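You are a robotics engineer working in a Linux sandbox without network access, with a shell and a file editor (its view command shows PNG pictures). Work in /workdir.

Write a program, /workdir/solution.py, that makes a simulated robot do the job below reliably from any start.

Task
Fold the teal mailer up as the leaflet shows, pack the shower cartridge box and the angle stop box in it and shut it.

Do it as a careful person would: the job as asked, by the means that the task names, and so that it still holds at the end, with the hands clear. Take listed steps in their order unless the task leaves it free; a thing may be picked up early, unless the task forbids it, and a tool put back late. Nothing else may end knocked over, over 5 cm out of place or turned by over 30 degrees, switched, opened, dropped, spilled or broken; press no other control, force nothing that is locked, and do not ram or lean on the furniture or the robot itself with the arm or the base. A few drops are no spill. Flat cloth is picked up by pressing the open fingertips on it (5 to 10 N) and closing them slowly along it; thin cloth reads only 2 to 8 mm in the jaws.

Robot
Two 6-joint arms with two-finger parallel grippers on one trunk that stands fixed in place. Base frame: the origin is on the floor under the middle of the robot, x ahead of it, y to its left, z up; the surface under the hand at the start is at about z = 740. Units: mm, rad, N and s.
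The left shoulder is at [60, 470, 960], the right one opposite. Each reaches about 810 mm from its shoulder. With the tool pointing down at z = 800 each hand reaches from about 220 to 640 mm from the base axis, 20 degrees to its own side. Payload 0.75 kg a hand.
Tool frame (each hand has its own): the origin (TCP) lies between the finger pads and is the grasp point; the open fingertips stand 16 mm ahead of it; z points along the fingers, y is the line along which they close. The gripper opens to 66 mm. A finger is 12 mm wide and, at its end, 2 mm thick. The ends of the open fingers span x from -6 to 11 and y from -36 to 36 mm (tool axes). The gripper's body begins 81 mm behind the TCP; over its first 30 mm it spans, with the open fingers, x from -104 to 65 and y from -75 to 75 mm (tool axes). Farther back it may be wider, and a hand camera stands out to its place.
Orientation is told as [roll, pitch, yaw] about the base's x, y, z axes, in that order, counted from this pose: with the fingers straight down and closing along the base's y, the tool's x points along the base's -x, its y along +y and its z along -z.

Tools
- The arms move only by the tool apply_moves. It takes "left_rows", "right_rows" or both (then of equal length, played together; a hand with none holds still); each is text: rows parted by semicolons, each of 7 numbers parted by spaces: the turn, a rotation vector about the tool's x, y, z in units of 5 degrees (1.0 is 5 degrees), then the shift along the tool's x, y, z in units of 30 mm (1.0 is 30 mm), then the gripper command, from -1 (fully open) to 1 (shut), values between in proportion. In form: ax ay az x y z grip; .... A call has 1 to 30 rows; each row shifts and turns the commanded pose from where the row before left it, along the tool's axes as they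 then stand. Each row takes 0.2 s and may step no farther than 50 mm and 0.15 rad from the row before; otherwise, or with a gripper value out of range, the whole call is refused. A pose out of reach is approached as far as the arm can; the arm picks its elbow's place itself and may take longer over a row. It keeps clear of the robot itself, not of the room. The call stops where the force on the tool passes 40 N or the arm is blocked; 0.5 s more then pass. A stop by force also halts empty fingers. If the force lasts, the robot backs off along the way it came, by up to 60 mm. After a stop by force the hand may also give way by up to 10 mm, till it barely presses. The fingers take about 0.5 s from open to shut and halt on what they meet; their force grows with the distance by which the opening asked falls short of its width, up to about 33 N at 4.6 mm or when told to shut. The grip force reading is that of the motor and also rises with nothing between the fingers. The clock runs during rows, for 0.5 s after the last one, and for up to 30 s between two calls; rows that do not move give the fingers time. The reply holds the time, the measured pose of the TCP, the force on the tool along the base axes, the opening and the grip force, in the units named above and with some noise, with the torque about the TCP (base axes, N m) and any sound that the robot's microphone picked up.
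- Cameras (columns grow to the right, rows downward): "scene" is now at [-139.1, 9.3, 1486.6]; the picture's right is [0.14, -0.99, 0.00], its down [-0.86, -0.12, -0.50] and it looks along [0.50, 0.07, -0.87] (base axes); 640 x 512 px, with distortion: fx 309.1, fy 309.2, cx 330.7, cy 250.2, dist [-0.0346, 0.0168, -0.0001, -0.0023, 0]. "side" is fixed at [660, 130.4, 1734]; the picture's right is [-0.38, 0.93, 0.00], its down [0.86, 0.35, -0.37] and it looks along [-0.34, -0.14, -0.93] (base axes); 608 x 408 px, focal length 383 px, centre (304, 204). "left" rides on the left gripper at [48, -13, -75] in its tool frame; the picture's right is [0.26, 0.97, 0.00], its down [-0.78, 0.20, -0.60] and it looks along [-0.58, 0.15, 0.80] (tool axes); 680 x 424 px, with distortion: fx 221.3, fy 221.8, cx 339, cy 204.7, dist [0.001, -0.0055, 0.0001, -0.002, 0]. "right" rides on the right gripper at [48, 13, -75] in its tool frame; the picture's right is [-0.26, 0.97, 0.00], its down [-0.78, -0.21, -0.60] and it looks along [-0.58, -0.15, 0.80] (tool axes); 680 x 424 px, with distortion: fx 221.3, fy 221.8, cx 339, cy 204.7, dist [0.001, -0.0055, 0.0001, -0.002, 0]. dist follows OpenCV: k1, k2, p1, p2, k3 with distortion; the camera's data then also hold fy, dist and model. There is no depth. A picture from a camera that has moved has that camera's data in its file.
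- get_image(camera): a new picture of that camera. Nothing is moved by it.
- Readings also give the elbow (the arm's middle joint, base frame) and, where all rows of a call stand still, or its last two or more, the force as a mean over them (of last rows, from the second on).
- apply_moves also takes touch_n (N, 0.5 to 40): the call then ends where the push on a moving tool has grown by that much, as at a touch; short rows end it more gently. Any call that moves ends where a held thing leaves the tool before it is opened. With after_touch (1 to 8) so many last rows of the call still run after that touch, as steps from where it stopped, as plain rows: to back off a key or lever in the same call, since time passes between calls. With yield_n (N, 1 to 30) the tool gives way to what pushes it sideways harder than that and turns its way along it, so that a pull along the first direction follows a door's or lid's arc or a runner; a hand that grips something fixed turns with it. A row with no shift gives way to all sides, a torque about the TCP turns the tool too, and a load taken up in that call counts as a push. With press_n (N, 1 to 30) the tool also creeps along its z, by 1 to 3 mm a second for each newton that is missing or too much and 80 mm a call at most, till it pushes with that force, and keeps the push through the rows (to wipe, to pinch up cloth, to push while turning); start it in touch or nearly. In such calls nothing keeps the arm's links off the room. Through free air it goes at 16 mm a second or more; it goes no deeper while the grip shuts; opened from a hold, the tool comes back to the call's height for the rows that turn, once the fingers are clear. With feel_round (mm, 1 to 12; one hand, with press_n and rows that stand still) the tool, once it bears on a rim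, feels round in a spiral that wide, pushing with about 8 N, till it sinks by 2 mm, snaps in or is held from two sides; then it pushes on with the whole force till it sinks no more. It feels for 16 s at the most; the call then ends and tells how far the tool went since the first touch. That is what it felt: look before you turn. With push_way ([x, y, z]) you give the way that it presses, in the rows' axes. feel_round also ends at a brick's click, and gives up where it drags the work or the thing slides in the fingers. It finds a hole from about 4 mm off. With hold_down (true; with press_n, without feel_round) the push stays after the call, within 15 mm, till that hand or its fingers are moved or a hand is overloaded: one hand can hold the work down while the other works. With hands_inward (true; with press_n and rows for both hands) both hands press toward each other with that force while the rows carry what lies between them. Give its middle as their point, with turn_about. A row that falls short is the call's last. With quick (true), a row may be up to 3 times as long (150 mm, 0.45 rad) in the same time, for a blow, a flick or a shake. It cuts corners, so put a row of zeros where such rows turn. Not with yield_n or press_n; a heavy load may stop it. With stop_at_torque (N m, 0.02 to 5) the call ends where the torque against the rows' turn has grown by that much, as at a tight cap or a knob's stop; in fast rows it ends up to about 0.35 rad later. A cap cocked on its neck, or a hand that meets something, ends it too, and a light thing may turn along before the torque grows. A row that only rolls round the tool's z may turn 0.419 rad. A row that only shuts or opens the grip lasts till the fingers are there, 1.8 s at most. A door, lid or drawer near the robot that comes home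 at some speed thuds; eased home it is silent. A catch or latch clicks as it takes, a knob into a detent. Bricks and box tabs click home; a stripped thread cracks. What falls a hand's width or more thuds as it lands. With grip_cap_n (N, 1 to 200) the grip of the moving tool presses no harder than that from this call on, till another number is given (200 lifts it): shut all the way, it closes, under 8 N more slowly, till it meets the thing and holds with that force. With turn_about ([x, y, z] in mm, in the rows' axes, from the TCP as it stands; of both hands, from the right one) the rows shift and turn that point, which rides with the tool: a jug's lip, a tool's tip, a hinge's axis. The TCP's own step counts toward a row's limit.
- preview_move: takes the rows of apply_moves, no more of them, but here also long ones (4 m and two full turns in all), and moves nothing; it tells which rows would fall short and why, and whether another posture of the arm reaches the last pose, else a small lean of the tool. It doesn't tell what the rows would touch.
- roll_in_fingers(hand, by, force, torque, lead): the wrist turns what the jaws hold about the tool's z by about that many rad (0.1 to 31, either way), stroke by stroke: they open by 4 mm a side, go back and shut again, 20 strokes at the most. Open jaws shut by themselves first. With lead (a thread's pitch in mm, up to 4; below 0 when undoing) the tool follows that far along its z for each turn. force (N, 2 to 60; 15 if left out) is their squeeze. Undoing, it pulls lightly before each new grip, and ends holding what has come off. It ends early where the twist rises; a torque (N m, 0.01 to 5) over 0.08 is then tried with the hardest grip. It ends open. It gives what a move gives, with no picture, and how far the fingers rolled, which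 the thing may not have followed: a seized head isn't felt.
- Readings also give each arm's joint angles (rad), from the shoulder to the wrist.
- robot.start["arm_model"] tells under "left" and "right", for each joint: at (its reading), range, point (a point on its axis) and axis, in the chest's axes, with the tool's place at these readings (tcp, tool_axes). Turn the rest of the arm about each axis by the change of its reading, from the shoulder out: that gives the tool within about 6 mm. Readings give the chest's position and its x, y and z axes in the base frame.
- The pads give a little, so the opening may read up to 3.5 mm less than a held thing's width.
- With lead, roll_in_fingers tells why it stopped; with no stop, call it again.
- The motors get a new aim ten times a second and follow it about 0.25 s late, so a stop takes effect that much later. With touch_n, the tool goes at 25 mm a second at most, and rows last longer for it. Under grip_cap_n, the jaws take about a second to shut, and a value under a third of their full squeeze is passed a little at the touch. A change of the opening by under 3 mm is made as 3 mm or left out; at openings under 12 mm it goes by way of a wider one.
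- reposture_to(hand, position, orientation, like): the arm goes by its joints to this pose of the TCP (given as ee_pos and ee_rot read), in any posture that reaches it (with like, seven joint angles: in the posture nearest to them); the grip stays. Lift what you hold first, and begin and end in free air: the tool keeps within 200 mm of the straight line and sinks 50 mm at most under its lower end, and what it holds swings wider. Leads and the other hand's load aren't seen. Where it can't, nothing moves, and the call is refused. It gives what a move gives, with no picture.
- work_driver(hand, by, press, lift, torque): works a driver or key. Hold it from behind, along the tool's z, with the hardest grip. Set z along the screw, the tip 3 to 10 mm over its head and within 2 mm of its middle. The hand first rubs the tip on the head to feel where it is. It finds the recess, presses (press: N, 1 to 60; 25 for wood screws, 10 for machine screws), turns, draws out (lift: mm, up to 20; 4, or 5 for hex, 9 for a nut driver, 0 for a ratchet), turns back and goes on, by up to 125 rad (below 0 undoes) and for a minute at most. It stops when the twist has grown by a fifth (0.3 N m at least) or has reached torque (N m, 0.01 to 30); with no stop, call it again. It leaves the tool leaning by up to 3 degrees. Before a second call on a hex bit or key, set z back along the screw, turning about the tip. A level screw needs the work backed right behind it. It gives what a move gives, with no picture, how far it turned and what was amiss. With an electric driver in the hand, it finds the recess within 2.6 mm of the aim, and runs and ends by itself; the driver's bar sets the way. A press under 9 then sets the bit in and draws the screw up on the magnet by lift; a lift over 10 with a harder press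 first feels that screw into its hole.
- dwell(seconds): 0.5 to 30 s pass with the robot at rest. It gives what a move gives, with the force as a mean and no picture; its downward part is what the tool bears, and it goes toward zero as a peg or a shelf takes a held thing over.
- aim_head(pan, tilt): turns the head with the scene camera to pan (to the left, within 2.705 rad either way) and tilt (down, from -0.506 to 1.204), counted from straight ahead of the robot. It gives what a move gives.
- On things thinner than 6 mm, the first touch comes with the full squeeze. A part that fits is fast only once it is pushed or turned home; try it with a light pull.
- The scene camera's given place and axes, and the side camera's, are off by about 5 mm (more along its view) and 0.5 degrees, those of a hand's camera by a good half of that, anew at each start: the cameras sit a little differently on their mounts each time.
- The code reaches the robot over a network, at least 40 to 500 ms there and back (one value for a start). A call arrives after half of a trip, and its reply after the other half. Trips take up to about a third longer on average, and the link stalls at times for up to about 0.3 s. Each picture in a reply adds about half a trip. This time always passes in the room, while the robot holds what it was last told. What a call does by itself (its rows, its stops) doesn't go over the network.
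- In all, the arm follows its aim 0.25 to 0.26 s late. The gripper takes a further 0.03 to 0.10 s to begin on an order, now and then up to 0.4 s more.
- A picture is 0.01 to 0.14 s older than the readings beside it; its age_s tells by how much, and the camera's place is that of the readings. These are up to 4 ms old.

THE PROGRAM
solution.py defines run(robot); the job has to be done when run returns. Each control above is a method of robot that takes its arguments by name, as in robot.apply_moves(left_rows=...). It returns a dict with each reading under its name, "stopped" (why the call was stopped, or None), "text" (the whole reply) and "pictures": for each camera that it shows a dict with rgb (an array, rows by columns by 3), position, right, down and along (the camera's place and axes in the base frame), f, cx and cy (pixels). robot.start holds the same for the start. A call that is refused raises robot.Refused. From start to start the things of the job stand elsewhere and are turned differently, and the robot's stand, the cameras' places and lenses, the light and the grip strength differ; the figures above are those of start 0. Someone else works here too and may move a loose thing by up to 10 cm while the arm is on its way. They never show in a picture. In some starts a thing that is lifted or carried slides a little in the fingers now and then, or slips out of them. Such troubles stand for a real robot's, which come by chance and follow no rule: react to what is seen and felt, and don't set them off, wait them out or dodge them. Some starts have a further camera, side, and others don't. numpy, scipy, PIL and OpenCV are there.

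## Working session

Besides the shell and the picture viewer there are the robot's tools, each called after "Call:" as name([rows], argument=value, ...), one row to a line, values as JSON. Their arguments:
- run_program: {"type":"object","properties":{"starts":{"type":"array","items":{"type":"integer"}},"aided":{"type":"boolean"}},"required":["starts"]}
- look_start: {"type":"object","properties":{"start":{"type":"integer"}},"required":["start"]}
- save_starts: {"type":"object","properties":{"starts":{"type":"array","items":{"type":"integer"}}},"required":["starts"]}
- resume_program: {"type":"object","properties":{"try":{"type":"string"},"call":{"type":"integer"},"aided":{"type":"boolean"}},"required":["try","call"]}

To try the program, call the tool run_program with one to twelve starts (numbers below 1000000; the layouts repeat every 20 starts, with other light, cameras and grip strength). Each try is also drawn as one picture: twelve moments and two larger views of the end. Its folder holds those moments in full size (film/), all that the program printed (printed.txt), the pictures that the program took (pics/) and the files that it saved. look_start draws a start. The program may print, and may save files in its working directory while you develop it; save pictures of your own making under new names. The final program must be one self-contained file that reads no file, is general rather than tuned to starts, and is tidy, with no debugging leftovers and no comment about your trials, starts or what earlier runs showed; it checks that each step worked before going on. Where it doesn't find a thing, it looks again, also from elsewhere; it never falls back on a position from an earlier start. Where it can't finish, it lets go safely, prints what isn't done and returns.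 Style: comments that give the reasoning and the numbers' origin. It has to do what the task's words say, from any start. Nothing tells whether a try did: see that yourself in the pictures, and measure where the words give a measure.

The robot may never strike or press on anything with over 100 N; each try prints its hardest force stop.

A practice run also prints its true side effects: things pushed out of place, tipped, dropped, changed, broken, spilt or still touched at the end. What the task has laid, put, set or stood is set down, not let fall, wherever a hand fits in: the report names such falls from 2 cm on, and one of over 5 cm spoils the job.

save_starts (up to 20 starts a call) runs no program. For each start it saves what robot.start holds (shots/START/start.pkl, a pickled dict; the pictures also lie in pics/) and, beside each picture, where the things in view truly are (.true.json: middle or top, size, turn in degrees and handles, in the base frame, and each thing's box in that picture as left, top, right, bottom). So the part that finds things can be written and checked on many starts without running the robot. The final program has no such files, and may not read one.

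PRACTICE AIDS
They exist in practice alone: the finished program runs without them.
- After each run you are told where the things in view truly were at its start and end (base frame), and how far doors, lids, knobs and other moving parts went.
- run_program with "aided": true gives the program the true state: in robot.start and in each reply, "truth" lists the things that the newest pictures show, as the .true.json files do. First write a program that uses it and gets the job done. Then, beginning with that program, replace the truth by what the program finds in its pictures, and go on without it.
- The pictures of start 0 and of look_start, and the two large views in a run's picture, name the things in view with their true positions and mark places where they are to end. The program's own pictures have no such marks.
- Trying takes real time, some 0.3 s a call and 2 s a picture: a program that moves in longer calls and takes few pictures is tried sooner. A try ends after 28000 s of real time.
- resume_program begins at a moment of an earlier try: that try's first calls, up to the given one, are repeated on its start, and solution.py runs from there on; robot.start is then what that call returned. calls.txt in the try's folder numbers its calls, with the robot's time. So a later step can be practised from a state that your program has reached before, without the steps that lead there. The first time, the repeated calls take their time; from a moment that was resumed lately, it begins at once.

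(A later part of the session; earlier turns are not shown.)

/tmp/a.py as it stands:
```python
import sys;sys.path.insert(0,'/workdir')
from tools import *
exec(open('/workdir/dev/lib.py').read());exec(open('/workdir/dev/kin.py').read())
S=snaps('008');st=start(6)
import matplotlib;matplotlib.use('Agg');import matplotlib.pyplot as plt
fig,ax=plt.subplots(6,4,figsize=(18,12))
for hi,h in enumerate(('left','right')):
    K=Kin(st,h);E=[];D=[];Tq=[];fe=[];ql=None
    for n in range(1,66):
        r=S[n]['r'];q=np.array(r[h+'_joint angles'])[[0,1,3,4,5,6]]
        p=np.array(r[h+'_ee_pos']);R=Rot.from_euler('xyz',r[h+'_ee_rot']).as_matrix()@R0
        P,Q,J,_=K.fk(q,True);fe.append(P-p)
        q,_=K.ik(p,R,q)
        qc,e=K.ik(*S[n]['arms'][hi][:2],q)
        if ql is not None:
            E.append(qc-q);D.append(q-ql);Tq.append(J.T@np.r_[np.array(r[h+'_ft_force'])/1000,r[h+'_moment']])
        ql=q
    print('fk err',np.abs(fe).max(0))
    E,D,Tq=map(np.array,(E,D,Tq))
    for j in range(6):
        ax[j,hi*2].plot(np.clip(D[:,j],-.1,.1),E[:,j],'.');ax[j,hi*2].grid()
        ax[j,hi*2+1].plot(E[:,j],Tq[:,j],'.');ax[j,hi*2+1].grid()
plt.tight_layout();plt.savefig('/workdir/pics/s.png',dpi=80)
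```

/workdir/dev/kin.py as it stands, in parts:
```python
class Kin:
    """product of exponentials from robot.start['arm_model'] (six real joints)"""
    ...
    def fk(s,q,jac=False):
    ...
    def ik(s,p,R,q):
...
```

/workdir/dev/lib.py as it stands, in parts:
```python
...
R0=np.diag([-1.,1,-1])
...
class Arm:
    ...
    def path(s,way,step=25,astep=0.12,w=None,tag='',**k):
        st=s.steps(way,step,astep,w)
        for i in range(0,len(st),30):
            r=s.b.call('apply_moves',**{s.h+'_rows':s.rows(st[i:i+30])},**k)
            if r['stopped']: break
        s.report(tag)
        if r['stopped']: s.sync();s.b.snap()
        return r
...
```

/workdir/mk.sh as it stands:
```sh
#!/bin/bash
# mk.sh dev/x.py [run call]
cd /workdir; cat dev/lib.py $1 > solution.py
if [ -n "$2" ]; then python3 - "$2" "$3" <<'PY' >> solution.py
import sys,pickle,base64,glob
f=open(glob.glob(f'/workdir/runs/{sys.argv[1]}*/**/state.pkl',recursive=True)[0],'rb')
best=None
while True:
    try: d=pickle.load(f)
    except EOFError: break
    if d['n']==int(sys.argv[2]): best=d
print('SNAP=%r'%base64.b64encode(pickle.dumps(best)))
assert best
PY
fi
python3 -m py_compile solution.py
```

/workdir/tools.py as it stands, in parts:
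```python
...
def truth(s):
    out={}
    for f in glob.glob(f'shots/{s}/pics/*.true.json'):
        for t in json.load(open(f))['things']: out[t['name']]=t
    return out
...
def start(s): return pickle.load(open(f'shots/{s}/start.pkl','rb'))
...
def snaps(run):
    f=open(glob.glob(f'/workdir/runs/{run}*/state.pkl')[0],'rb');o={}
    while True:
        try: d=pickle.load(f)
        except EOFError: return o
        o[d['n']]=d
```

```bash
cd /workdir; cat >> tools.py <<'EOF'
def scat(panels,cols,w=330,h=200,fn='/workdir/pics/s.png'):
    rows=(len(panels)+cols-1)//cols;im=np.full((rows*h,cols*w,3),255,np.uint8)
    for k,(t,x,y) in enumerate(panels):
        x,y=np.array(x,float),np.array(y,float);ox,oy=(k%cols)*w,(k//cols)*h
        x0,x1,y0,y1=x.min(),x.max()+1e-9,y.min(),y.max()+1e-9
        f=lambda a,b:(int(ox+10+(a-x0)/(x1-x0)*(w-20)),int(oy+h-10-(b-y0)/(y1-y0)*(h-35)))
        cv2.rectangle(im,f(x0,y0),f(x1,y1),(180,180,180))
        if x0<0<x1: cv2.line(im,f(0,y0),f(0,y1),(180,180,180))
        if y0<0<y1: cv2.line(im,f(x0,0),f(x1,0),(180,180,180))
        for a,b in zip(x,y): cv2.circle(im,f(a,b),2,(200,0,0),-1)
        cv2.putText(im,f'{t} x{x0:.3g}..{x1:.3g} y{y0:.3g}..{y1:.3g}',(ox+5,oy+15),0,.38,(0,0,0))
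    cv2.imwrite(fn,im)
EOF
python3 - <<'EOF'
s=open('/tmp/a.py').read()
s=s.replace("import matplotlib;matplotlib.use('Agg');import matplotlib.pyplot as plt\nfig,ax=plt.subplots(6,4,figsize=(18,12))","PN={}")
s=s.replace("range(1,66)","range(1,65)")
s=s[:s.index("        ax[j,hi*2]")]+"""        PN[j,hi*2]=(f'{h[0]}{j} dq/e',np.clip(D[:,j],-.05,.05),E[:,j]);PN[j,hi*2+1]=(f'{h[0]}{j} e/tau',E[:,j],Tq[:,j])
        print(h,j,np.round(np.polyfit(E[:,j],Tq[:,j],1),3).tolist(),np.round([np.median(E[D[:,j]>.01,j]),np.median(E[D[:,j]<-.01,j])],4).tolist())
scat([PN[k] for k in sorted(PN)],4)
"""
open('/tmp/a.py','w').write(s)
EOF
python3 /tmp/a.py
```

```text
fk err [0.8 0.6 0.6]
left 0 [-36.633, 0.03] [0.0034, -0.0044]
left 1 [-39.599, 0.005] [0.0103, -0.0132]
left 2 [-120.307, -0.02] [0.0068, -0.0088]
left 3 [6.381, 0.026] [0.0011, -0.0094]
left 4 [27.913, 0.006] [0.0015, -0.0057]
left 5 [-2.08, 0.008] [0.0101, -0.0032]
fk err [0.7 0.7 0.8]
right 0 [-31.677, -0.054] [0.0028, -0.0056]
right 1 [-50.017, 0.104] [0.0096, -0.0127]
right 2 [-124.476, -0.051] [0.0078, -0.0119]
right 3 [11.539, -0.013] [0.0026, -0.0064]
right 4 [37.11, 0.084] [0.0018, -0.0052]
right 5 [-5.378, 0.009] [0.0097, -0.0035]
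```

View /workdir/pics/s.png

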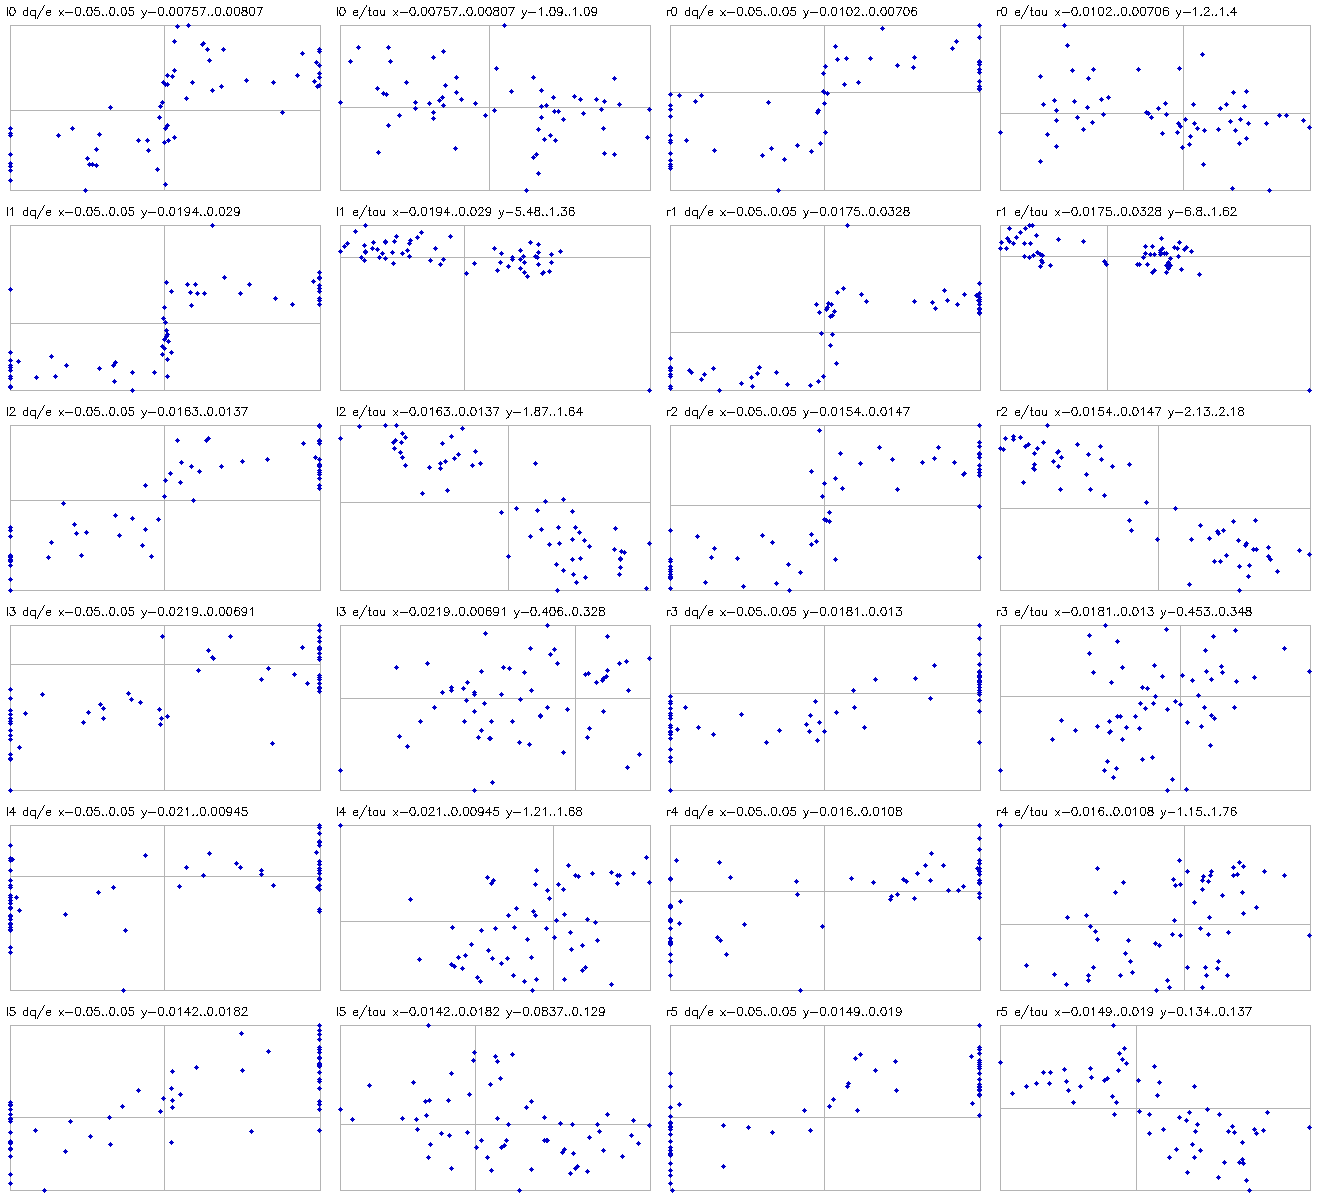

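```bash
cd /workdir; cat > /tmp/a.py <<'EOF'
import sys;sys.path.insert(0,'/workdir')
from tools import *
exec(open('/workdir/dev/lib.py').read());exec(open('/workdir/dev/kin.py').read())
st=start(6);data=[]
for run,hs,ns,off in [('008',(0,1),range(1,65),0),('007',(1,),[8,9,10,11,12,13,14,15,16,17,18,27,28],-1),('005',(1,),range(8,19),-1),('006',(1,),range(25,35),-1),('008',(0,),range(77,84),0)]:
  S=snaps(run)
  for hi in hs:
    h=('left','right')[hi];K=Kin(st,h)
    for n in ns:
        if n+off not in S or n not in S: continue
        r=S[n]['r'];q=np.array(r[h+'_joint angles'])[[0,1,3,4,5,6]]
        p=np.array(r[h+'_ee_pos']);R=Rot.from_euler('xyz',r[h+'_ee_rot']).as_matrix()@R0
        q,_=K.ik(p,R,q);P,Q,J,_=K.fk(q,True);J[:3]/=1000
        qc,e=K.ik(*S[n+off]['arms'][hi][:2],q)
        w=np.r_[r[h+'_ft_force'],r[h+'_moment']]
        data.append((run,n,h,J,qc-q,w))
np.set_printoptions(precision=3)
for d in data:
    if np.linalg.norm(d[5][:3])>10: print(d[:3],d[4],d[3].T@d[5],d[5])
Am=np.vstack([(-np.linalg.inv(d[3]).T*d[4])[:3] for d in data]);bb=np.concatenate([d[5][:3] for d in data])
k=np.linalg.lstsq(Am,bb,rcond=None)[0];print(k,np.std(Am@k-bb),np.std(bb))
EOF
python3 /tmp/a.py
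```

```text
('008', 64, 'left') [-0.002  0.029  0.004 -0.008 -0.021  0.004] [-0.539 -5.493  0.005 -0.103  1.673  0.09 ] [-4.8   4.7  22.5   0.3   0.3   0.09]
('008', 64, 'right') [-0.     0.033 -0.003 -0.005 -0.016  0.002] [-0.531 -6.795 -0.311 -0.146  1.759  0.021] [-5.4  -5.9  25.6  -0.17  0.2  -0.02]
('007', 8, 'right') [ 0.045  0.011 -0.011  0.007  0.014 -0.001] [-3.074 -2.072  2.677 -0.379 -0.348 -0.098] [ -4.3  -15.4   11.2   -0.42   0.1    0.18]
('007', 9, 'right') [ 0.035 -0.025  0.001  0.002  0.02   0.007] [-3.145  3.054  1.718  0.035 -2.334 -0.089] [ 3.4  -7.8  -7.4  -0.14 -0.01  0.1 ]
('007', 12, 'right') [ 0.059  0.014 -0.012  0.01   0.011  0.   ] [-3.786 -2.08   3.535 -0.498 -0.597 -0.098] [ -5.4  -18.8   12.4   -0.5    0.16   0.23]
('007', 27, 'right') [ 0.023  0.036 -0.017  0.031 -0.017 -0.011] [-1.547 -7.662  3.897 -1.068  3.093 -0.181] [-15.6  -26.4   24.9    1.17  -0.1    0.49]
('005', 10, 'right') [ 0.029  0.008 -0.009  0.017  0.005 -0.004] [-1.899 -1.166  3.931 -0.896 -0.288 -0.06 ] [ -7.3  -14.8   10.3   -0.4    0.13   0.18]
('005', 11, 'right') [ 0.041  0.009 -0.01   0.015  0.007 -0.   ] [-2.756 -1.824  3.148 -0.532 -0.303 -0.044] [ -5.3  -15.5   11.2   -0.4    0.15   0.17]
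('005', 12, 'right') [ 0.034 -0.019 -0.001  0.001  0.011  0.011] [-3.442  2.149  2.073  0.004 -2.125 -0.126] [  1.9  -10.6   -3.7   -0.24   0.     0.15]
('005', 13, 'right') [ 0.035 -0.029  0.    -0.001  0.018  0.014] [-3.333  3.369  2.551 -0.11  -2.575 -0.053] [ 2.2  -9.7  -7.   -0.26  0.06  0.1 ]
('005', 14, 'right') [ 0.038 -0.027 -0.003 -0.001  0.017  0.016] [-3.395  3.454  3.019 -0.267 -2.566 -0.076] [  1.4  -10.8   -6.8   -0.19   0.04   0.13]
('006', 25, 'right') [-0.     0.01  -0.007 -0.003  0.002 -0.   ] [-0.044 -1.594  1.378 -0.433  0.615  0.096] [-4.3  -4.6   7.9  -0.22  0.18  0.03]
('006', 27, 'right') [ 0.007 -0.023  0.01  -0.     0.011  0.007] [-1.246  3.515  0.723  0.088 -1.66  -0.05 ] [  3.7   -0.5  -10.3    0.14  -0.06   0.04]
('006', 31, 'right') [ 0.04  -0.001 -0.024  0.015  0.012  0.009] [-2.363  0.967  5.027 -1.083 -1.317 -0.095] [ -6.9  -16.2    4.8   -0.39   0.15   0.26]
[71.642 93.017 70.86   0.683  3.076 -2.99 ] 2.230455043910644 4.116011614510141
```

```bash
cd /workdir; cat >> /tmp/a.py <<'EOF'
from scipy.optimize import least_squares
print('----')
big=np.array([np.linalg.norm(d[5][:3])>9 for d in data])
for name,sel in (('free',~big),('big',big),('all',big|~big)):
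  D=[d for d,s in zip(data,sel) if s]
  for L in (1e-4,.02,.05,.1,.2,.5,3):
    def G(J):
        W=np.diag([1,1,1,L,L,L]);return W@np.linalg.solve(W@J@J.T@W+np.eye(6)*1e-3,W@J)
    Am=np.vstack([(-G(d[3])*d[4])[:3] for d in D]);bb=np.concatenate([d[5][:3] for d in D])
    k=np.linalg.lstsq(Am,bb,rcond=None)[0];print(name,L,k,'%.2f %.2f'%(np.std(Am@k-bb),np.std(bb)))
EOF
python3 /tmp/a.py | sed -n '/----/,$p'
```

```text
----
free 0.0001 [    29.854     60.052    130.179     75.717      8.928 -43689.207] 1.27 2.48
free 0.02 [ 19.455  63.568 120.74   96.224  26.199 142.472] 1.17 2.48
free 0.05 [25.78  68.029 92.078 47.981 13.862 26.968] 1.02 2.48
free 0.1 [30.56  68.514 74.738 10.501 -9.46   5.395] 0.97 2.48
free 0.2 [ 31.287  68.43   67.966   1.417 -14.711   2.927] 0.95 2.48
free 0.5 [ 31.389  68.458  65.511  -0.522 -15.766   2.314] 0.95 2.48
free 3 [ 31.4    68.475  65.007  -0.835 -15.93    2.193] 0.94 2.48
big 0.0001 [    115.421     152.777     121.242     539.338      54.749 -637730.084] 3.12 10.73
big 0.02 [ 80.831 132.879 176.563 416.364  84.126 486.395] 3.44 10.73
big 0.05 [ 81.218 119.263 260.811  88.457 192.999 145.211] 3.70 10.73
big 0.1 [ 88.657 133.361 253.929  17.964 130.093  45.51 ] 3.83 10.73
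big 0.2 [ 87.088 136.178 246.854  15.152 112.4    27.979] 3.94 10.73
big 0.5 [ 86.103 137.038 243.313  15.114 106.608  23.592] 4.00 10.73
big 3 [ 85.882 137.211 242.5    15.126 105.45   22.802] 4.01 10.73
all 0.0001 [    96.323     91.368    157.242    185.021     93.334 -24770.232] 2.00 4.12
all 0.02 [ 82.158  91.179 147.229 190.738 113.096 180.363] 1.93 4.12
all 0.05 [ 80.533  96.498 107.625  90.202  73.692  19.214] 2.03 4.12
all 0.1 [78.196 96.843 85.133 21.484 19.933 -5.72 ] 2.16 4.12
all 0.2 [74.874 95.499 76.903  5.986  7.476 -4.244] 2.21 4.12
all 0.5 [73.487 94.988 73.967  2.466  4.398 -3.298] 2.22 4.12
all 3 [73.197 94.893 73.368  1.879  3.847 -3.11 ] 2.23 4.12
```

```bash
cd /workdir
cat > dev/lib.py <<'EOF'
import numpy as np, pickle, cv2
from scipy.spatial.transform import Rotation as Rot
np.set_printoptions(precision=1,suppress=True,linewidth=200)
R0=np.diag([-1.,1,-1])
EX,EY,EZ=np.eye(3)
def A(*a): return np.array(a,float)
def unit(v): v=np.array(v,float); return v/np.linalg.norm(v)
def sind(a): return np.sin(np.radians(a))
def cosd(a): return np.cos(np.radians(a))
def expm(v): return cv2.Rodrigues(np.array(v,float))[0]
def logm(R): return Rot.from_matrix(R).as_rotvec()
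def rot(axis,deg): return expm(unit(axis)*np.radians(deg))
def ori(roll=0,pitch=0,yaw=0):
    return Rot.from_euler('xyz',[roll,pitch,yaw],degrees=True).as_matrix()@R0
def frame(z,y):
    z=unit(z); y=np.array(y,float); y=unit(y-z*(y@z)); return np.c_[np.cross(y,z),y,z]
JOINTS=[0,1,3,4,5,6]
STIFF=A(80,230,220,50,90,15)*1000
BAND=A(.004,.0115,.0085,.004,.0035,.006)
class Kin:
    def __init__(s,start,h):
        m=start['arm_model'][h];J=JOINTS
        C=np.array(start['chest position'],float)
        s.at=np.array(m['at'])[J];s.rng=np.array(m['range'])[J]
        s.pt=np.array(m['point'],float)[J]+C;s.ax=np.array([unit(m['axis'][j]) for j in J])
        s.tcp=np.array(m['tcp'])+C;s.R=Rot.from_matrix(np.array(m['tool_axes']).T).as_matrix()
    def fk(s,q):
        R=np.eye(3);t=np.zeros(3);ax=[];pt=[]
        for a,p,d in zip(s.ax,s.pt,q-s.at):
            ax.append(R@a);pt.append(R@p+t)
            Q=expm(a*d);t=t+R@(p-Q@p);R=R@Q
        return R@s.tcp+t,R@s.R,np.array(ax),np.array(pt)
    def ik(s,p,R,q):
        q=np.array(q,float)
        for i in range(60):
            P,Q,ax,pt=s.fk(q)
            e=np.r_[p-P,logm(R@Q.T)*200]
            if np.abs(e).max()<.01: break
            J=np.r_[np.cross(ax,P-pt).T,ax.T*200]
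            d=np.linalg.solve(J.T@J+np.eye(6)*min(100,e@e*.01+1e-3),J.T@e);q+=d*min(1,.3/np.abs(d).max())
        return q,np.abs(e).max()
class Reach(Exception): pass
class Arm:
    """p,R: wanted pose of the working point s.tip (tool coords); cp,cR: commanded TCP pose"""
    KEEP='p R w f q lean cp cR tip dp dR'.split()
    def __init__(s,bot,h):
        s.b=bot;s.h=h;s.kin=Kin(bot.start,h);s.tip=A(0,0,16);s.w=66.;s.dp=np.zeros(3);s.dR=np.eye(3);s.resync()
    def tcp(s):
        r=s.b.r
        return np.array(r[s.h+'_ee_pos'],float), Rot.from_euler('xyz',r[s.h+'_ee_rot']).as_matrix()@R0
    def true_tcp(s): p,R=s.tcp();return p+s.dp,s.dR@R
    def at(s): p,R=s.true_tcp();return p+R@s.tip
    def force(s): return np.array(s.b.r[s.h+'_ft_force'])
    def here(s):
        s.p=s.at();s.R=s.true_tcp()[1]
        s.q=s.kin.ik(*s.tcp(),np.array(s.b.r[s.h+'_joint angles'])[JOINTS])[0]
    def resync(s):
        s.cp,s.cR=s.tcp();s.here();s.f=np.zeros(3);s.lean=np.zeros(6)
    def use(s,tip):
        tip=np.array(tip,float);s.p=s.p+s.R@(tip-s.tip);s.tip=tip
    def plan(s,way,step=25,astep=.11):
        """way: dicts with p,R,w,f (each optional).  returns row list"""
        out=[]
        for wp in way:
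            p0,Ra,f0=s.p,s.R,s.f
            p1=np.array(wp.get('p',p0),float);R1=wp.get('R',Ra);f1=np.array(wp.get('f',f0),float);s.w=wp.get('w',s.w)
            rv=logm(Ra.T@R1)
            n=int(max(wp.get('n',1),np.ceil(np.linalg.norm(p1-p0)/wp.get('step',step)-1e-6),np.ceil(np.linalg.norm(rv)/astep)))
            for i in range(1,n+1):
                t=i/n;p=p0+(p1-p0)*t;R=Ra@expm(rv*t);f=f0+(f1-f0)*t
                q,e=s.kin.ik(p-R@s.tip-s.dp,s.dR.T@R,s.q)
                if e>.5 or (q<s.kin.rng[:,0]+.01).any() or (q>s.kin.rng[:,1]-.01).any(): raise Reach(f'{s.h} {p} e{e:.1f} q{np.round(q,2).tolist()}')
                s.lean=np.clip(s.lean+(q-s.q)/.001,-1,1);s.q=q
                _,_,ax,pt=s.kin.fk(q)
                cp,cR=s.kin.fk(q+s.lean*BAND+np.cross(ax,p-pt)@f/STIFF)[:2]
                out.append(s.row(cp,cR))
            s.p,s.R,s.f=p1,R1,f1
        return out
    def row(s,cp,cR):
        r=' '.join('%.5f'%v for v in np.r_[np.degrees(logm(s.cR.T@cR))/5,s.cR.T@(cp-s.cp)/30,np.clip(1-s.w/33,-1,1)])
        s.cp,s.cR=cp,cR
        return r
    def path(s,way,step=25,tag='',**k):
        s.b.play({s:s.plan(way,step)},**k)
        if tag is not None: s.report(tag)
    def go(s,p=None,R=None,step=25,tag='',**k):
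        if p is not None: k['p']=p
        if R is not None: k['R']=R
        s.path([k],step,tag)
    def by(s,d,**k): s.go(s.p+np.array(d,float),**k)
    def report(s,tag=''):
        r=s.b.r;p=s.at();m=s.b.loc
        print(f"#{s.b.n} {s.h[0]} {tag}",m(p),'e',m(p)-m(s.p),'F',m(s.force())-m(np.zeros(3)),('w%.1f'%r[s.h+'_opening']) if 1<r[s.h+'_opening']<64 else '',s.b.extra(),s.b.tr())
    def feel(s,d,far,inc=2.5,lag=2.0,tag='feel'):
        """step along d till the tip lags; leaves p at the contact"""
        d=unit(d);e0=0
        for i in range(int(far/inc)+1):
            s.by(d*inc,tag=None)
            if (s.p-s.at())@d>lag: 
                s.p=s.p-d*((s.p-s.at())@d);s.report(tag);return True
        s.report(tag+' none');return False
SH={'front wall':'F','back wall':'B','left front ear':'lfe','right front ear':'rfe','left back ear':'lbe','right back ear':'rbe','left outer wall':'lo','left wall top':'lt','left inner wall':'li','right outer wall':'ro','right wall top':'rt','right inner wall':'ri','lid':'lid','left lid wing':'lw','right lid wing':'rw','tuck flap':'tk'}
class Bot:
    def __init__(s,robot):
        s.robot=robot;s.r=s.start=robot.start;s.n=0;s.T={};s.last={};s.S={}
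        d=None
        if 'SNAP' in globals():
            import base64
            d=pickle.loads(base64.b64decode(SNAP));s.n=d['n'];s.T=d['T'];s.S=d['S'];s.r=d['r'];s.start=d['start']
        s.upd(robot.start)
        s.L=Arm(s,'left');s.R=Arm(s,'right')
        if d:
            for a,v in zip((s.L,s.R),d['arms']): a.__dict__.update(v)
        s.c,s.Q=s.M()
    def snap(s):
        cut=lambda r,keys:{k:v for k,v in r.items() if k not in keys}
        with open('state.pkl','ab') as f: pickle.dump(dict(n=s.n,T=s.T,S=s.S,r=cut(s.r,('pictures','truth','arm_model')),start=cut(s.start,('pictures','truth')),arms=[{k:getattr(a,k) for k in a.KEEP} for a in (s.L,s.R)]),f)
    def upd(s,r):
        for t in r.get('truth') or []: s.T[t['name']]=t
    def call(s,name,**k):
        s.n+=1;r=getattr(s.robot,name)(**k);s.upd(r)
        if 'left_ee_pos' in r: s.r=r
        s.snap()
        return r
    def play(s,rows,**k):
        n=max(map(len,rows.values()))
        rows={a:r+[a.row(a.cp,a.cR)]*(n-len(r)) for a,r in rows.items()}
        for i in range(0,n,30):
            r=s.call('apply_moves',**{a.h+'_rows':';'.join(v[i:i+30]) for a,v in rows.items()},**k)
            if r['stopped'] or 'short' in r['text']:
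                print('!!',r['stopped'],s.extra())
                for a in rows: a.resync()
                s.snap();return False
        return True
    def pic(s,c): return s.call('get_image',camera=c)['pictures'][c]
    def extra(s):
        std=('time_s','left_','right_','chest','head pan','right joints','left joints','stopped in','stops so far')
        return ' | '.join(l for l in s.r['text'].split('\n') if not l.startswith(std))
    def tr(s,full=False):
        o=[]
        cur={SH[k[12:]]:round(t['now']) for k,t in s.T.items() if k[12:] in SH}
        m=s.T.get('teal mailer')
        if m: cur['M']=(*m['centre'],m['yaw'],m['tilt'])
        for k,v in cur.items():
            if (full and v!=0) or s.last.get(k,0)!=v: o.append(f'{k}={v:.0f}' if k!='M' else 'M=(%.0f %.0f %.0f y%.0f t%.0f)'%v)
        s.last=cur
        return ' '.join(o)
    def M(s):
        m=s.T['teal mailer'];return A(m['centre'][0],m['centre'][1],740),rot([0,0,1],m['yaw'])
    def loc(s,p): return s.Q.T@(p-s.c)
    def W(s,x,y,z): return s.c+s.Q@A(x,y,z)
    def ang(s,k): return [t['now'] for n,t in s.T.items() if SH.get(n[12:])==k][0]
def run(robot):
    b=Bot(robot)
    try: main(b)
    finally: b.snap();print(b.tr(True))
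EOF
cat > dev/p3.py <<'EOF'
def main(b):
    L,R=b.L,b.R;W=b.W
    X,Y,Z=b.Q.T
    RL=frame(-Z*np.cos(.6)-Y*np.sin(.6),X)
    L.go(W(-40,-25,120),RL,w=0)
    L.go(W(-40,-25,12))
    L.feel(-Z,25)
    L.go(f=-20*Z,n=3)
    b.c,b.Q=b.M();X,Y,Z=b.Q.T
    RR=frame(Y*cosd(65)-Z*sind(65),Z)
    R.use([0,-33,16])
    R.go(W(-40,-150,150),RR)
    R.go(W(-40,-114,8))
    R.feel(-Z,25)
    R.go(f=-1*Z)
    R.feel(Y,25,lag=3)
    R.go(f=10*Y-Z)
    p0=R.at()
    def arc(t,r=50): return p0+Y*(50-r*cosd(t))+Z*(r*sind(t))
    for t0 in (0,10,20,30):
        R.path([dict(p=arc(t),f=10*(Y*cosd(t)-Z*sind(t))+min(4,t/4)*(Z*cosd(t)+Y*sind(t))) for t in range(t0+2,t0+11,2)],tag=str(t0+10))
    b.pic('right')
    R.go(f=[0,0,0]);R.here()
    R.by(-Y*25,step=8,tag='off')
EOF
./mk.sh dev/p3.py
```

```text
(no output)
```

Call:
run_program(starts=[6], aided=true)

```text
start 6: the program ran to its end; ended at 33 s after 26 calls; force stops 0; side effects: return box is still touched; picture: runs/009_start6/film.png
truly, at the start (base frame, mm): teal mailer middle [391.0, -81.0, 741.0], turned -11.0 degrees; shower cartridge box middle [489.0, 262.0, 757.0], turned -20.0 degrees; teal mailer inside top [392.0, -77.0, 743.0], turned -11.0 degrees; angle stop box middle [365.0, -397.0, 756.0], turned -121.0 degrees; teal mailer left lid wing middle [322.0, 89.0, 741.0], turned to 0.0 degrees (shut 90.0, open 0.0); teal mailer lid middle [420.0, 69.0, 741.0], turned to -0.0 degrees (shut 90.0, open 0.0); teal mailer left back ear middle [295.0, 15.0, 741.0], turned to 0.0 degrees (shut 90.0, open 0.0); teal mailer tuck flap middle [434.0, 139.0, 741.0], turned to -0.0 degrees (shut 90.0, open 0.0); teal mailer back wall middle [406.0, -5.0, 741.0], turned to -0.0 degrees (shut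 90.0, open 0.0); teal mailer left outer wall middle [274.0, -58.0, 741.0], turned to -0.0 degrees (shut 90.0, open 0.0); teal mailer left wall top middle [246.0, -53.0, 741.0], turned to -0.0 degrees (shut 90.0, open 0.0); teal mailer right lid wing middle [519.0, 51.0, 741.0], turned to 0.0 degrees (shut 90.0, open 0.0); teal mailer left inner wall middle [219.0, -48.0, 741.0], turned to -0.0 degrees (shut 90.0, open 0.0); teal mailer right back ear middle [516.0, -27.0, 741.0], turned to 0.0 degrees (shut 90.0, open 0.0); teal mailer left front ear middle [267.0, -134.0, 741.0], turned to -0.0 degrees (shut 90.0, open 0.0); teal mailer front wall middle [377.0, -156.0, 741.0], turned to 0.0 degrees (shut 90.0, open 0.0)
truly, at the end (base frame, mm): teal mailer middle [391.0, -77.0, 741.0], turned -11.0 degrees; shower cartridge box middle [489.0, 262.0, 757.0], turned -20.0 degrees; teal mailer inside top [392.0, -73.0, 743.0], turned -11.0 degrees; angle stop box middle [365.0, -397.0, 756.0], turned -121.0 degrees; teal mailer front wall middle [377.0, -152.0, 742.0], turned to 0.1 degrees (shut 90.0, open 0.0); teal mailer left front ear middle [267.0, -130.0, 742.0], turned to 0.0 degrees (shut 90.0, open 0.0); teal mailer left outer wall middle [274.0, -55.0, 742.0], turned to 0.0 degrees (shut 90.0, open 0.0); teal mailer back wall middle [406.0, -1.0, 741.0], turned to 0.0 degrees (shut 90.0, open 0.0); teal mailer left wall top middle [246.0, -49.0, 742.0], turned to -0.0 degrees (shut 90.0, open 0.0); teal mailer left back ear middle [295.0, 18.0, 742.0], turned to 0.0 degrees (shut 90.0, open 0.0); teal mailer left inner wall middle [219.0, -44.0, 742.0], turned to -0.0 degrees (shut 90.0, open 0.0); teal mailer right outer wall middle [508.0, -99.0,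 742.0], turned to 0.0 degrees (shut 90.0, open 0.0); teal mailer right front ear middle [487.0, -172.0, 742.0], turned to 0.0 degrees (shut 90.0, open 0.0); teal mailer lid middle [420.0, 73.0, 741.0], turned to -0.0 degrees (shut 90.0, open 0.0); teal mailer right back ear middle [516.0, -24.0, 742.0], turned to 0.0 degrees (shut 90.0, open 0.0); teal mailer right wall top middle [536.0, -105.0, 742.0], turned to -0.0 degrees (shut 90.0, open 0.0)
truly, parts that move: teal mailer left lid wing turns from 90 (shut) to 0 (open) degrees: 0 at the start, 0 to 0 on the way, 0 at the end; teal mailer lid turns from 90 (shut) to 0 (open) degrees: -0 at the start, -0 to -0 on the way, -0 at the end; teal mailer left back ear turns from 90 (shut) to 0 (open) degrees: 0 at the start, 0 to 0 on the way, 0 at the end; teal mailer tuck flap turns from 90 (shut) to 0 (open) degrees: -0 at the start, -0 to -0 on the way, -0 at the end; teal mailer back wall turns from 90 (shut) to 0 (open) degrees: -0 at the start, -0 to -0 on the way, 0 at the end; teal mailer left outer wall turns from 90 (shut) to 0 (open) degrees: -0 at the start, -0 to -0 on the way, 0 at the end; teal mailer left wall top turns from 90 (shut) to 0 (open) degrees: -0 at the start, -0 to -0 on the way, -0 at the end; teal mailer right lid wing turns from 90 (shut) to 0 (open) degrees: 0 at the start, 0 to 0 on the way, 0 at the end
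#1 l  [-40.8 -25.4 116.2] e [-0.8 -0.4 -3.8] F [-5.4  5.2  0.2]   M=(391 -81 741 y-11 t0)
#2 l  [-39.5 -24.3   7.7] e [ 0.5  0.7 -4.3] F [-4.7  4.2  2.4]   
#7 l feel [-36.8 -25.8   2.8] e [ 3.2 -0.8  0. ] F [-5.4  4.4  6.2]   
#8 l  [-37.7 -23.8   2.4] e [ 2.3  1.2 -0.5] F [ 7.2 -8.7 16.2]   M=(391 -79 741 y-11 t0)
#9 r  [ -41.8 -150.   148.5] e [-1.8  0.  -1.5] F [0.1 0.3 2.3]   
#10 r  [ -40.8 -114.     7.2] e [-0.8 -0.  -0.8] F [-2.  -3.8  2.1]   
#14 r feel [ -39.5 -111.5    0.2] e [0.5 2.5 0. ] F [-3.4 -6.9  9.7]   
#15 r  [ -39.4 -110.8    0.9] e [0.6 3.2 0.6] F [ 2.3  2.  -2.1]   
#18 r feel [ -39.4 -109.6    0. ] e [ 0.6  0.  -0.2] F [ -4.6 -11.2  11.8]   
#19 r  [ -43.2 -101.8    4.1] e [-3.2  7.8  3.9] F [ 2.1  1.7 -3.5]   
#20 r 10 [-47.8 -90.5  15.8] e [-4.7 10.5  3. ] F [-0.1 -2.5 -6.4]   
#21 r 20 [-48.3 -92.   18.1] e [-5.1  6.7 -3.2] F [  0.9  -3.1 -12.3]   
#22 r 30 [-50.  -94.5  22.5] e [-6.8  0.6 -6.7] F [  1.1  -5.  -12.6]   M=(391 -78 741 y-11 t0)
#23 r 40 [-50.5 -95.1  23.8] e [ -7.4  -5.  -12.5] F [  0.6  -9.6 -14.1]   M=(391 -77 741 y-11 t0)
#25 r  [-48.6 -96.6  25.3] e [ -5.5  -6.5 -11. ] F [  0.2  -2.2 -10.3]   
#26 r off [ -49.4 -120.6   25.3] e [-0.8  1.   0. ] F [ 2.8  3.5 -2.5]   
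M=(391 -77 741 y-11 t0)
```

```bash
cd /workdir; python3 - <<'EOF'
s=open('dev/lib.py').read()
s=s.replace("KEEP='p R w f q lean cp cR tip dp dR'.split()","KEEP='p R w f q lean cp cR tip dp dR qc give est cov'.split()")
s=s.replace("s.dR=np.eye(3);s.resync()","s.dR=np.eye(3);s.est=np.c_[np.zeros(6),BAND];s.cov=np.tile(np.diag([.003**2,.002**2]),(6,1,1));s.resync()")
s=s.replace("s.f=np.zeros(3);s.lean=np.zeros(6)","s.f=np.zeros(3);s.lean=np.zeros(6);s.give=np.zeros(6);s.qc=s.q.copy()")
s=s.replace("""                s.lean=np.clip(s.lean+(q-s.q)/.001,-1,1);s.q=q
                _,_,ax,pt=s.kin.fk(q)
                cp,cR=s.kin.fk(q+s.lean*BAND+np.cross(ax,p-pt)@f/STIFF)[:2]
""","""                _,_,ax,pt=s.kin.fk(q);give=np.cross(ax,p-pt)@f/STIFF
                s.lean=np.clip(s.lean+(q-s.q+(give-s.give)*.3)/.001,-1,1)
                s.cov[:,0,0]+=np.abs(q-s.q).max()*.006**2
                s.q=q;s.give=give;s.qc=q+s.est[:,0]+s.lean*s.est[:,1]+give
                cp,cR=s.kin.fk(s.qc)[:2]
""")
s=s.replace("""    def path(s,way,step=25,tag='',**k):
        s.b.play({s:s.plan(way,step)},**k)
""","""    def joints(s): return s.kin.ik(*s.tcp(),np.array(s.b.r[s.h+'_joint angles'])[JOINTS])[0]
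    def learn(s,q0):
        q=s.joints()
        for j in range(6):
            if abs(q[j]-q0[j])<.003 or abs(s.lean[j])<1: continue
            H=A(1,s.lean[j]);P=s.cov[j];k=P@H/(H@P@H+.002**2)
            s.est[j]+=k*(s.qc[j]-q[j]-H@s.est[j]);P-=np.outer(k,H@P)
    def air(s,p=None,R=None,tol=None,tag='',**k):
        q0=s.joints();s.go(p,R,tag=None,f=(0,0,0),**k);s.learn(q0)
        for i in range(3):
            if tol is None or np.linalg.norm(s.at()-s.p)<tol: break
            s.q=q0=s.joints();s.go(tag=None);s.learn(q0)
        s.b.snap()
        if tag is not None: s.report(tag)
    def path(s,way,step=25,tag='',**k):
        s.b.play({s:s.plan(way,step)},**k)
""")
s=s.replace("""                s.p=s.p-d*((s.p-s.at())@d);s.report(tag);return True""","""                s.report(tag);s.here();s.b.snap();return True""")
s=s.replace("""        s.q=s.kin.ik(*s.tcp(),np.array(s.b.r[s.h+'_joint angles'])[JOINTS])[0]
    def resync""","""        s.q=s.joints()
    def resync""")
open('dev/lib.py','w').write(s)
EOF
cat > dev/p3.py <<'EOF'
def main(b):
    L,R=b.L,b.R;W=b.W
    X,Y,Z=b.Q.T
    RL=frame(-Z*cosd(45)-Y*sind(45),-Y)
    L.air(W(-40,-25,120),RL,w=0)
    L.air(W(-40,-25,12),tol=1.5)
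    L.feel(-Z,25)
    L.go(f=-20*Z,n=3)
    b.c,b.Q=b.M();X,Y,Z=b.Q.T
    RR=frame(Y*cosd(62)-Z*sind(62),Z)
    R.use([0,-12.5,16])
    R.air(W(-40,-150,150),RR,w=25)
    R.air(W(-40,-112,8),tol=1.5)
    R.feel(-Z,25,inc=2,lag=1.5)
    R.go(f=-2*Z)
    for i in range(3): R.by(Y*4,step=2)
    R.here()
    R.go(f=10*Y-2*Z,n=3)
    R.here()
    p0=R.at()
    def arc(t,r=50): return p0+Y*(50-r*cosd(t))+Z*(r*sind(t))
    for t0 in (0,10,20,30):
        R.path([dict(p=arc(t),f=10*(Y*cosd(t)-Z*sind(t))+min(4,t/4)*(Z*cosd(t)+Y*sind(t))) for t in range(t0+2,t0+11,2)],tag=str(t0+10))
    b.pic('right')
    R.here()
    R.by(-Y*25,step=8,tag='off',f=(0,0,0))
    print(L.est.T*1000,R.est.T*1000)
EOF
./mk.sh dev/p3.py
```

```text
(no output)
```

Call:
run_program(starts=[6], aided=true)

```text
start 6: the program crashed; ended at 0 s after 0 calls; force stops 0; side effects: none; picture: runs/010_start6/film.png
truly, at the start (base frame, mm): teal mailer middle [391.0, -81.0, 741.0], turned -11.0 degrees; shower cartridge box middle [489.0, 262.0, 757.0], turned -20.0 degrees; teal mailer inside top [392.0, -77.0, 743.0], turned -11.0 degrees; angle stop box middle [365.0, -397.0, 756.0], turned -121.0 degrees; teal mailer left lid wing middle [322.0, 89.0, 741.0], turned to 0.0 degrees (shut 90.0, open 0.0); teal mailer lid middle [420.0, 69.0, 741.0], turned to -0.0 degrees (shut 90.0, open 0.0); teal mailer left back ear middle [295.0, 15.0, 741.0], turned to 0.0 degrees (shut 90.0, open 0.0); teal mailer tuck flap middle [434.0, 139.0, 741.0], turned to -0.0 degrees (shut 90.0, open 0.0); teal mailer back wall middle [406.0, -5.0, 741.0], turned to -0.0 degrees (shut 90.0, open 0.0); teal mailer left outer wall middle [274.0, -58.0, 741.0], turned to -0.0 degrees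 (shut 90.0, open 0.0); teal mailer left wall top middle [246.0, -53.0, 741.0], turned to -0.0 degrees (shut 90.0, open 0.0); teal mailer right lid wing middle [519.0, 51.0, 741.0], turned to 0.0 degrees (shut 90.0, open 0.0); teal mailer left inner wall middle [219.0, -48.0, 741.0], turned to -0.0 degrees (shut 90.0, open 0.0); teal mailer right back ear middle [516.0, -27.0, 741.0], turned to 0.0 degrees (shut 90.0, open 0.0); teal mailer left front ear middle [267.0, -134.0, 741.0], turned to -0.0 degrees (shut 90.0, open 0.0); teal mailer front wall middle [377.0, -156.0, 741.0], turned to 0.0 degrees (shut 90.0, open 0.0)
truly, at the end (base frame, mm): teal mailer middle [391.0, -81.0, 741.0], turned -11.0 degrees; shower cartridge box middle [489.0, 262.0, 757.0], turned -20.0 degrees; teal mailer inside top [392.0, -77.0, 743.0], turned -11.0 degrees; angle stop box middle [365.0, -397.0, 756.0], turned -121.0 degrees; teal mailer left lid wing middle [322.0, 89.0, 741.0], turned to 0.0 degrees (shut 90.0, open 0.0); teal mailer lid middle [420.0, 69.0, 741.0], turned to -0.0 degrees (shut 90.0, open 0.0); teal mailer left back ear middle [295.0, 15.0, 741.0], turned to 0.0 degrees (shut 90.0, open 0.0); teal mailer tuck flap middle [434.0, 139.0, 741.0], turned to -0.0 degrees (shut 90.0, open 0.0); teal mailer back wall middle [406.0, -5.0, 741.0], turned to -0.0 degrees (shut 90.0, open 0.0); teal mailer left outer wall middle [274.0, -58.0, 741.0], turned to -0.0 degrees (shut 90.0, open 0.0); teal mailer left wall top middle [246.0, -53.0, 741.0], turned to -0.0 degrees (shut 90.0, open 0.0); teal mailer right lid wing middle [519.0, 51.0, 741.0], turned to 0.0 degrees (shut 90.0, open 0.0); teal mailer left inner wall middle [219.0, -48.0, 741.0], turned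 to -0.0 degrees (shut 90.0, open 0.0); teal mailer right back ear middle [516.0, -27.0, 741.0], turned to 0.0 degrees (shut 90.0, open 0.0); teal mailer left front ear middle [267.0, -134.0, 741.0], turned to -0.0 degrees (shut 90.0, open 0.0); teal mailer front wall middle [377.0, -156.0, 741.0], turned to 0.0 degrees (shut 90.0, open 0.0)
truly, parts that move: teal mailer left lid wing turns from 90 (shut) to 0 (open) degrees: 0 at the start, 0 to 0 on the way, 0 at the end; teal mailer lid turns from 90 (shut) to 0 (open) degrees: -0 at the start, -0 to -0 on the way, -0 at the end; teal mailer left back ear turns from 90 (shut) to 0 (open) degrees: 0 at the start, 0 to 0 on the way, 0 at the end; teal mailer tuck flap turns from 90 (shut) to 0 (open) degrees: -0 at the start, -0 to -0 on the way, -0 at the end; teal mailer back wall turns from 90 (shut) to 0 (open) degrees: -0 at the start, -0 to -0 on the way, -0 at the end; teal mailer left outer wall turns from 90 (shut) to 0 (open) degrees: -0 at the start, -0 to -0 on the way, -0 at the end; teal mailer left wall top turns from 90 (shut) to 0 (open) degrees: -0 at the start, -0 to -0 on the way, -0 at the end; teal mailer right lid wing turns from 90 (shut) to 0 (open) degrees: 0 at the start, 0 to 0 on the way, 0 at the end
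M=(391 -81 741 y-11 t0)
Traceback (most recent call last):
  File "solution.py", line 171, in run
    try: main(b)
         ~~~~^^^
  File "solution.py", line 177, in main
    L.air(W(-40,-25,120),RL,w=0)
    ~~~~~^^^^^^^^^^^^^^^^^^^^^^^
  File "solution.py", line 93, in air
    q0=s.joints();s.go(p,R,tag=None,f=(0,0,0),**k);s.learn(q0)
                  ~~~~^^^^^^^^^^^^^^^^^^^^^^^^^^^^
  File "solution.py", line 105, in go
    s.path([k],step,tag)
    ~~~~~~^^^^^^^^^^^^^^
  File "solution.py", line 100, in path
    s.b.play({s:s.plan(way,step)},**k)
                ~~~~~~^^^^^^^^^^
  File "solution.py", line 72, in plan
    if e>.5 or (q<s.kin.rng[:,0]+.01).any() or (q>s.kin.rng[:,1]-.01).any(): raise Reach(f'{s.h} {p} e{e:.1f} q{np.round(q,2).tolist()}')
                                                                             ^^^^^^^^^^^^^^^^^^^^^^^^^^^^^^^^^^^^^^^^^^^^^^^^^^^^^^^^^^^^
<run_path>.Reach: left [346.  -75.8 870.6] e0.0 q[0.87, 0.76, 1.18, 0.83, 0.96, 3.05]
```

```bash
cd /workdir; cat >> dev/lib.py <<'EOF'
def slant(d,elev,side):
    """fingers along heading d, elev degrees down, closing in the vertical plane; side=+1: tool y up"""
    d=unit(d);return frame(d*cosd(elev)-EZ*sind(elev),side*(d*sind(elev)+EZ*cosd(elev)))
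def hull(w):
    """spheres (x,y,z,r) in tool axes"""
    o=[]
    for s in(-1,1):
        for z,r in((12,3),(2,6),(-12,9),(-28,13),(-46,17),(-66,20)): o.append((0,s*(w/2+r*.6),z,r))
    for y in(-55,-28,0,28,55): o.append((0,y,-98,24))
    o+=[(-45,0,-112,22),(-80,0,-112,26),(35,0,-88,14),(50,0,-78,20),(0,0,-130,32),(0,0,-165,30),(0,0,-200,34)]
    return np.array(o,float)
EOF
cat > dry.py <<'EOF'
"""dry.py START [-q]: runs solution.py on an ideal robot; reports reach and clearances"""
import sys,os,io,contextlib,traceback
sys.path.insert(0,'/workdir')
from tools import *
os.makedirs('/tmp/dry',exist_ok=True);os.chdir('/workdir')
sn=int(sys.argv[1]);st=start(sn);st['truth']=list(truth(sn).values())
G={};exec(compile(open('solution.py').read(),'solution.py','exec'),G);os.chdir('/tmp/dry')
if os.path.exists('state.pkl'): os.remove('state.pkl')
from scipy.spatial.transform import Rotation as Rot
class Mock:
    class Refused(Exception): pass
    def __init__(s):
        s.start=st;s.r={k:v for k,v in st.items() if k!='pictures'};s.a={};s.n=0
        if 'SNAP' in G:
            import base64;d=pickle.loads(base64.b64decode(G['SNAP']));s.r=dict(d['r'],truth=[]);s.start=s.r;s.n=d['n']
        for i,h in enumerate(('left','right')):
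            s.a[h]=dict(p=np.array(s.r[h+'_ee_pos']),R=Rot.from_euler('xyz',s.r[h+'_ee_rot']).as_matrix()@G['R0'],w=s.r[h+'_opening'],k=G['Kin'](st,h),q=np.array(s.r[h+'_joint angles'])[G['JOINTS']])
            if 'SNAP' in G: s.a[h].update(p=d['arms'][i]['cp'],R=d['arms'][i]['cR'])
            s.a[h]['qm']=s.a[h]['q'].copy()
    def apply_moves(s,**k):
        s.n+=1
        rows={h:[list(map(float,r.split())) for r in k[h+'_rows'].split(';')] for h in s.a if h+'_rows' in k}
        n=len(next(iter(rows.values())));worst={}
        def note(k,v):
            worst[k]=min(worst.get(k,1e9),v)
        for i in range(n):
            C={}
            for h,a in s.a.items():
                if h in rows:
                    r=np.array(rows[h][i])
                    if np.linalg.norm(r[:3])*np.radians(5)>.15 or np.linalg.norm(r[3:6])*30>50: print('REFUSED',s.n,r)
                    a['p']=a['p']+a['R']@r[3:6]*30;a['R']=a['R']@G['expm'](np.radians(r[:3]*5));a['w']=33*(1-r[6])
                    q,e=a['k'].ik(a['p'],a['R'],a['q']);
                    if np.abs(q-a['q']).max()>.35: note(h+' jointjump',-np.abs(q-a['q']).max())
                    a['q']=q;a['qm']=np.clip(a['qm'],q-G['BAND'],q+G['BAND'])
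                p,R,_,pt=a['k'].fk(a['qm']);H=G['hull'](a['w'])
                low=min((p+R@[0,y*a['w']/2,16])[2] for y in(-1,1));p=p+[0,0,max(0,740-low)]
                c=p+H[:,:3]@R.T
                arm=np.array([pt[2]+(pt[4]-pt[2])*t for t in np.linspace(0,.9,7)])
                C[h]=(np.r_[c,arm],np.r_[H[:,3],[35]*7])
                a['m']=(p,R)
                if h in rows:
                    c,r=C[h];big=r>15
                    note(h+' table',(c[big,2]-r[big]-740).min())
                    note(h+' deck',(np.hypot(np.maximum(c[:,0]-172,0),np.maximum(c[:,2]-835,0))-r).min())
            note('hands',(np.linalg.norm(C['left'][0][:,None]-C['right'][0],axis=2)-C['left'][1][:,None]-C['right'][1]).min())
        bad={k:round(v,1) for k,v in worst.items() if v<12}
        if bad: print('   ** CLOSE',s.n,bad,file=sys.stderr)
        s.r=dict(s.r,text='',stopped=None)
        for h,a in s.a.items():
            q=np.zeros(7);q[G['JOINTS']]=a['qm']
            s.r.update({h+'_ee_pos':a['m'][0],h+'_ee_rot':Rot.from_matrix(a['m'][1]@G['R0']).as_euler('xyz'),h+'_opening':a['w'],h+'_joint angles':q})
        return s.r
    def dwell(s,**k): s.n+=1;return s.r
    def aim_head(s,**k): s.n+=1;return s.r
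    def get_image(s,camera): s.n+=1;return dict(pictures={camera:st['pictures'][camera]})
G['DRY']=True
out=io.StringIO()
try:
    with contextlib.redirect_stdout(out if '-v' not in sys.argv else sys.stdout): G['run'](Mock())
    print('dry ok')
except Exception: print(out.getvalue()[-600:]);print(traceback.format_exc()[-900:])
EOF
sed -i 's/RL=frame(-Z\*cosd(45)-Y\*sind(45),-Y)/RL=slant(-Y,45,-1)/' dev/p3.py; ./mk.sh dev/p3.py; python3 dry.py 6
```

```text
dry ok
```

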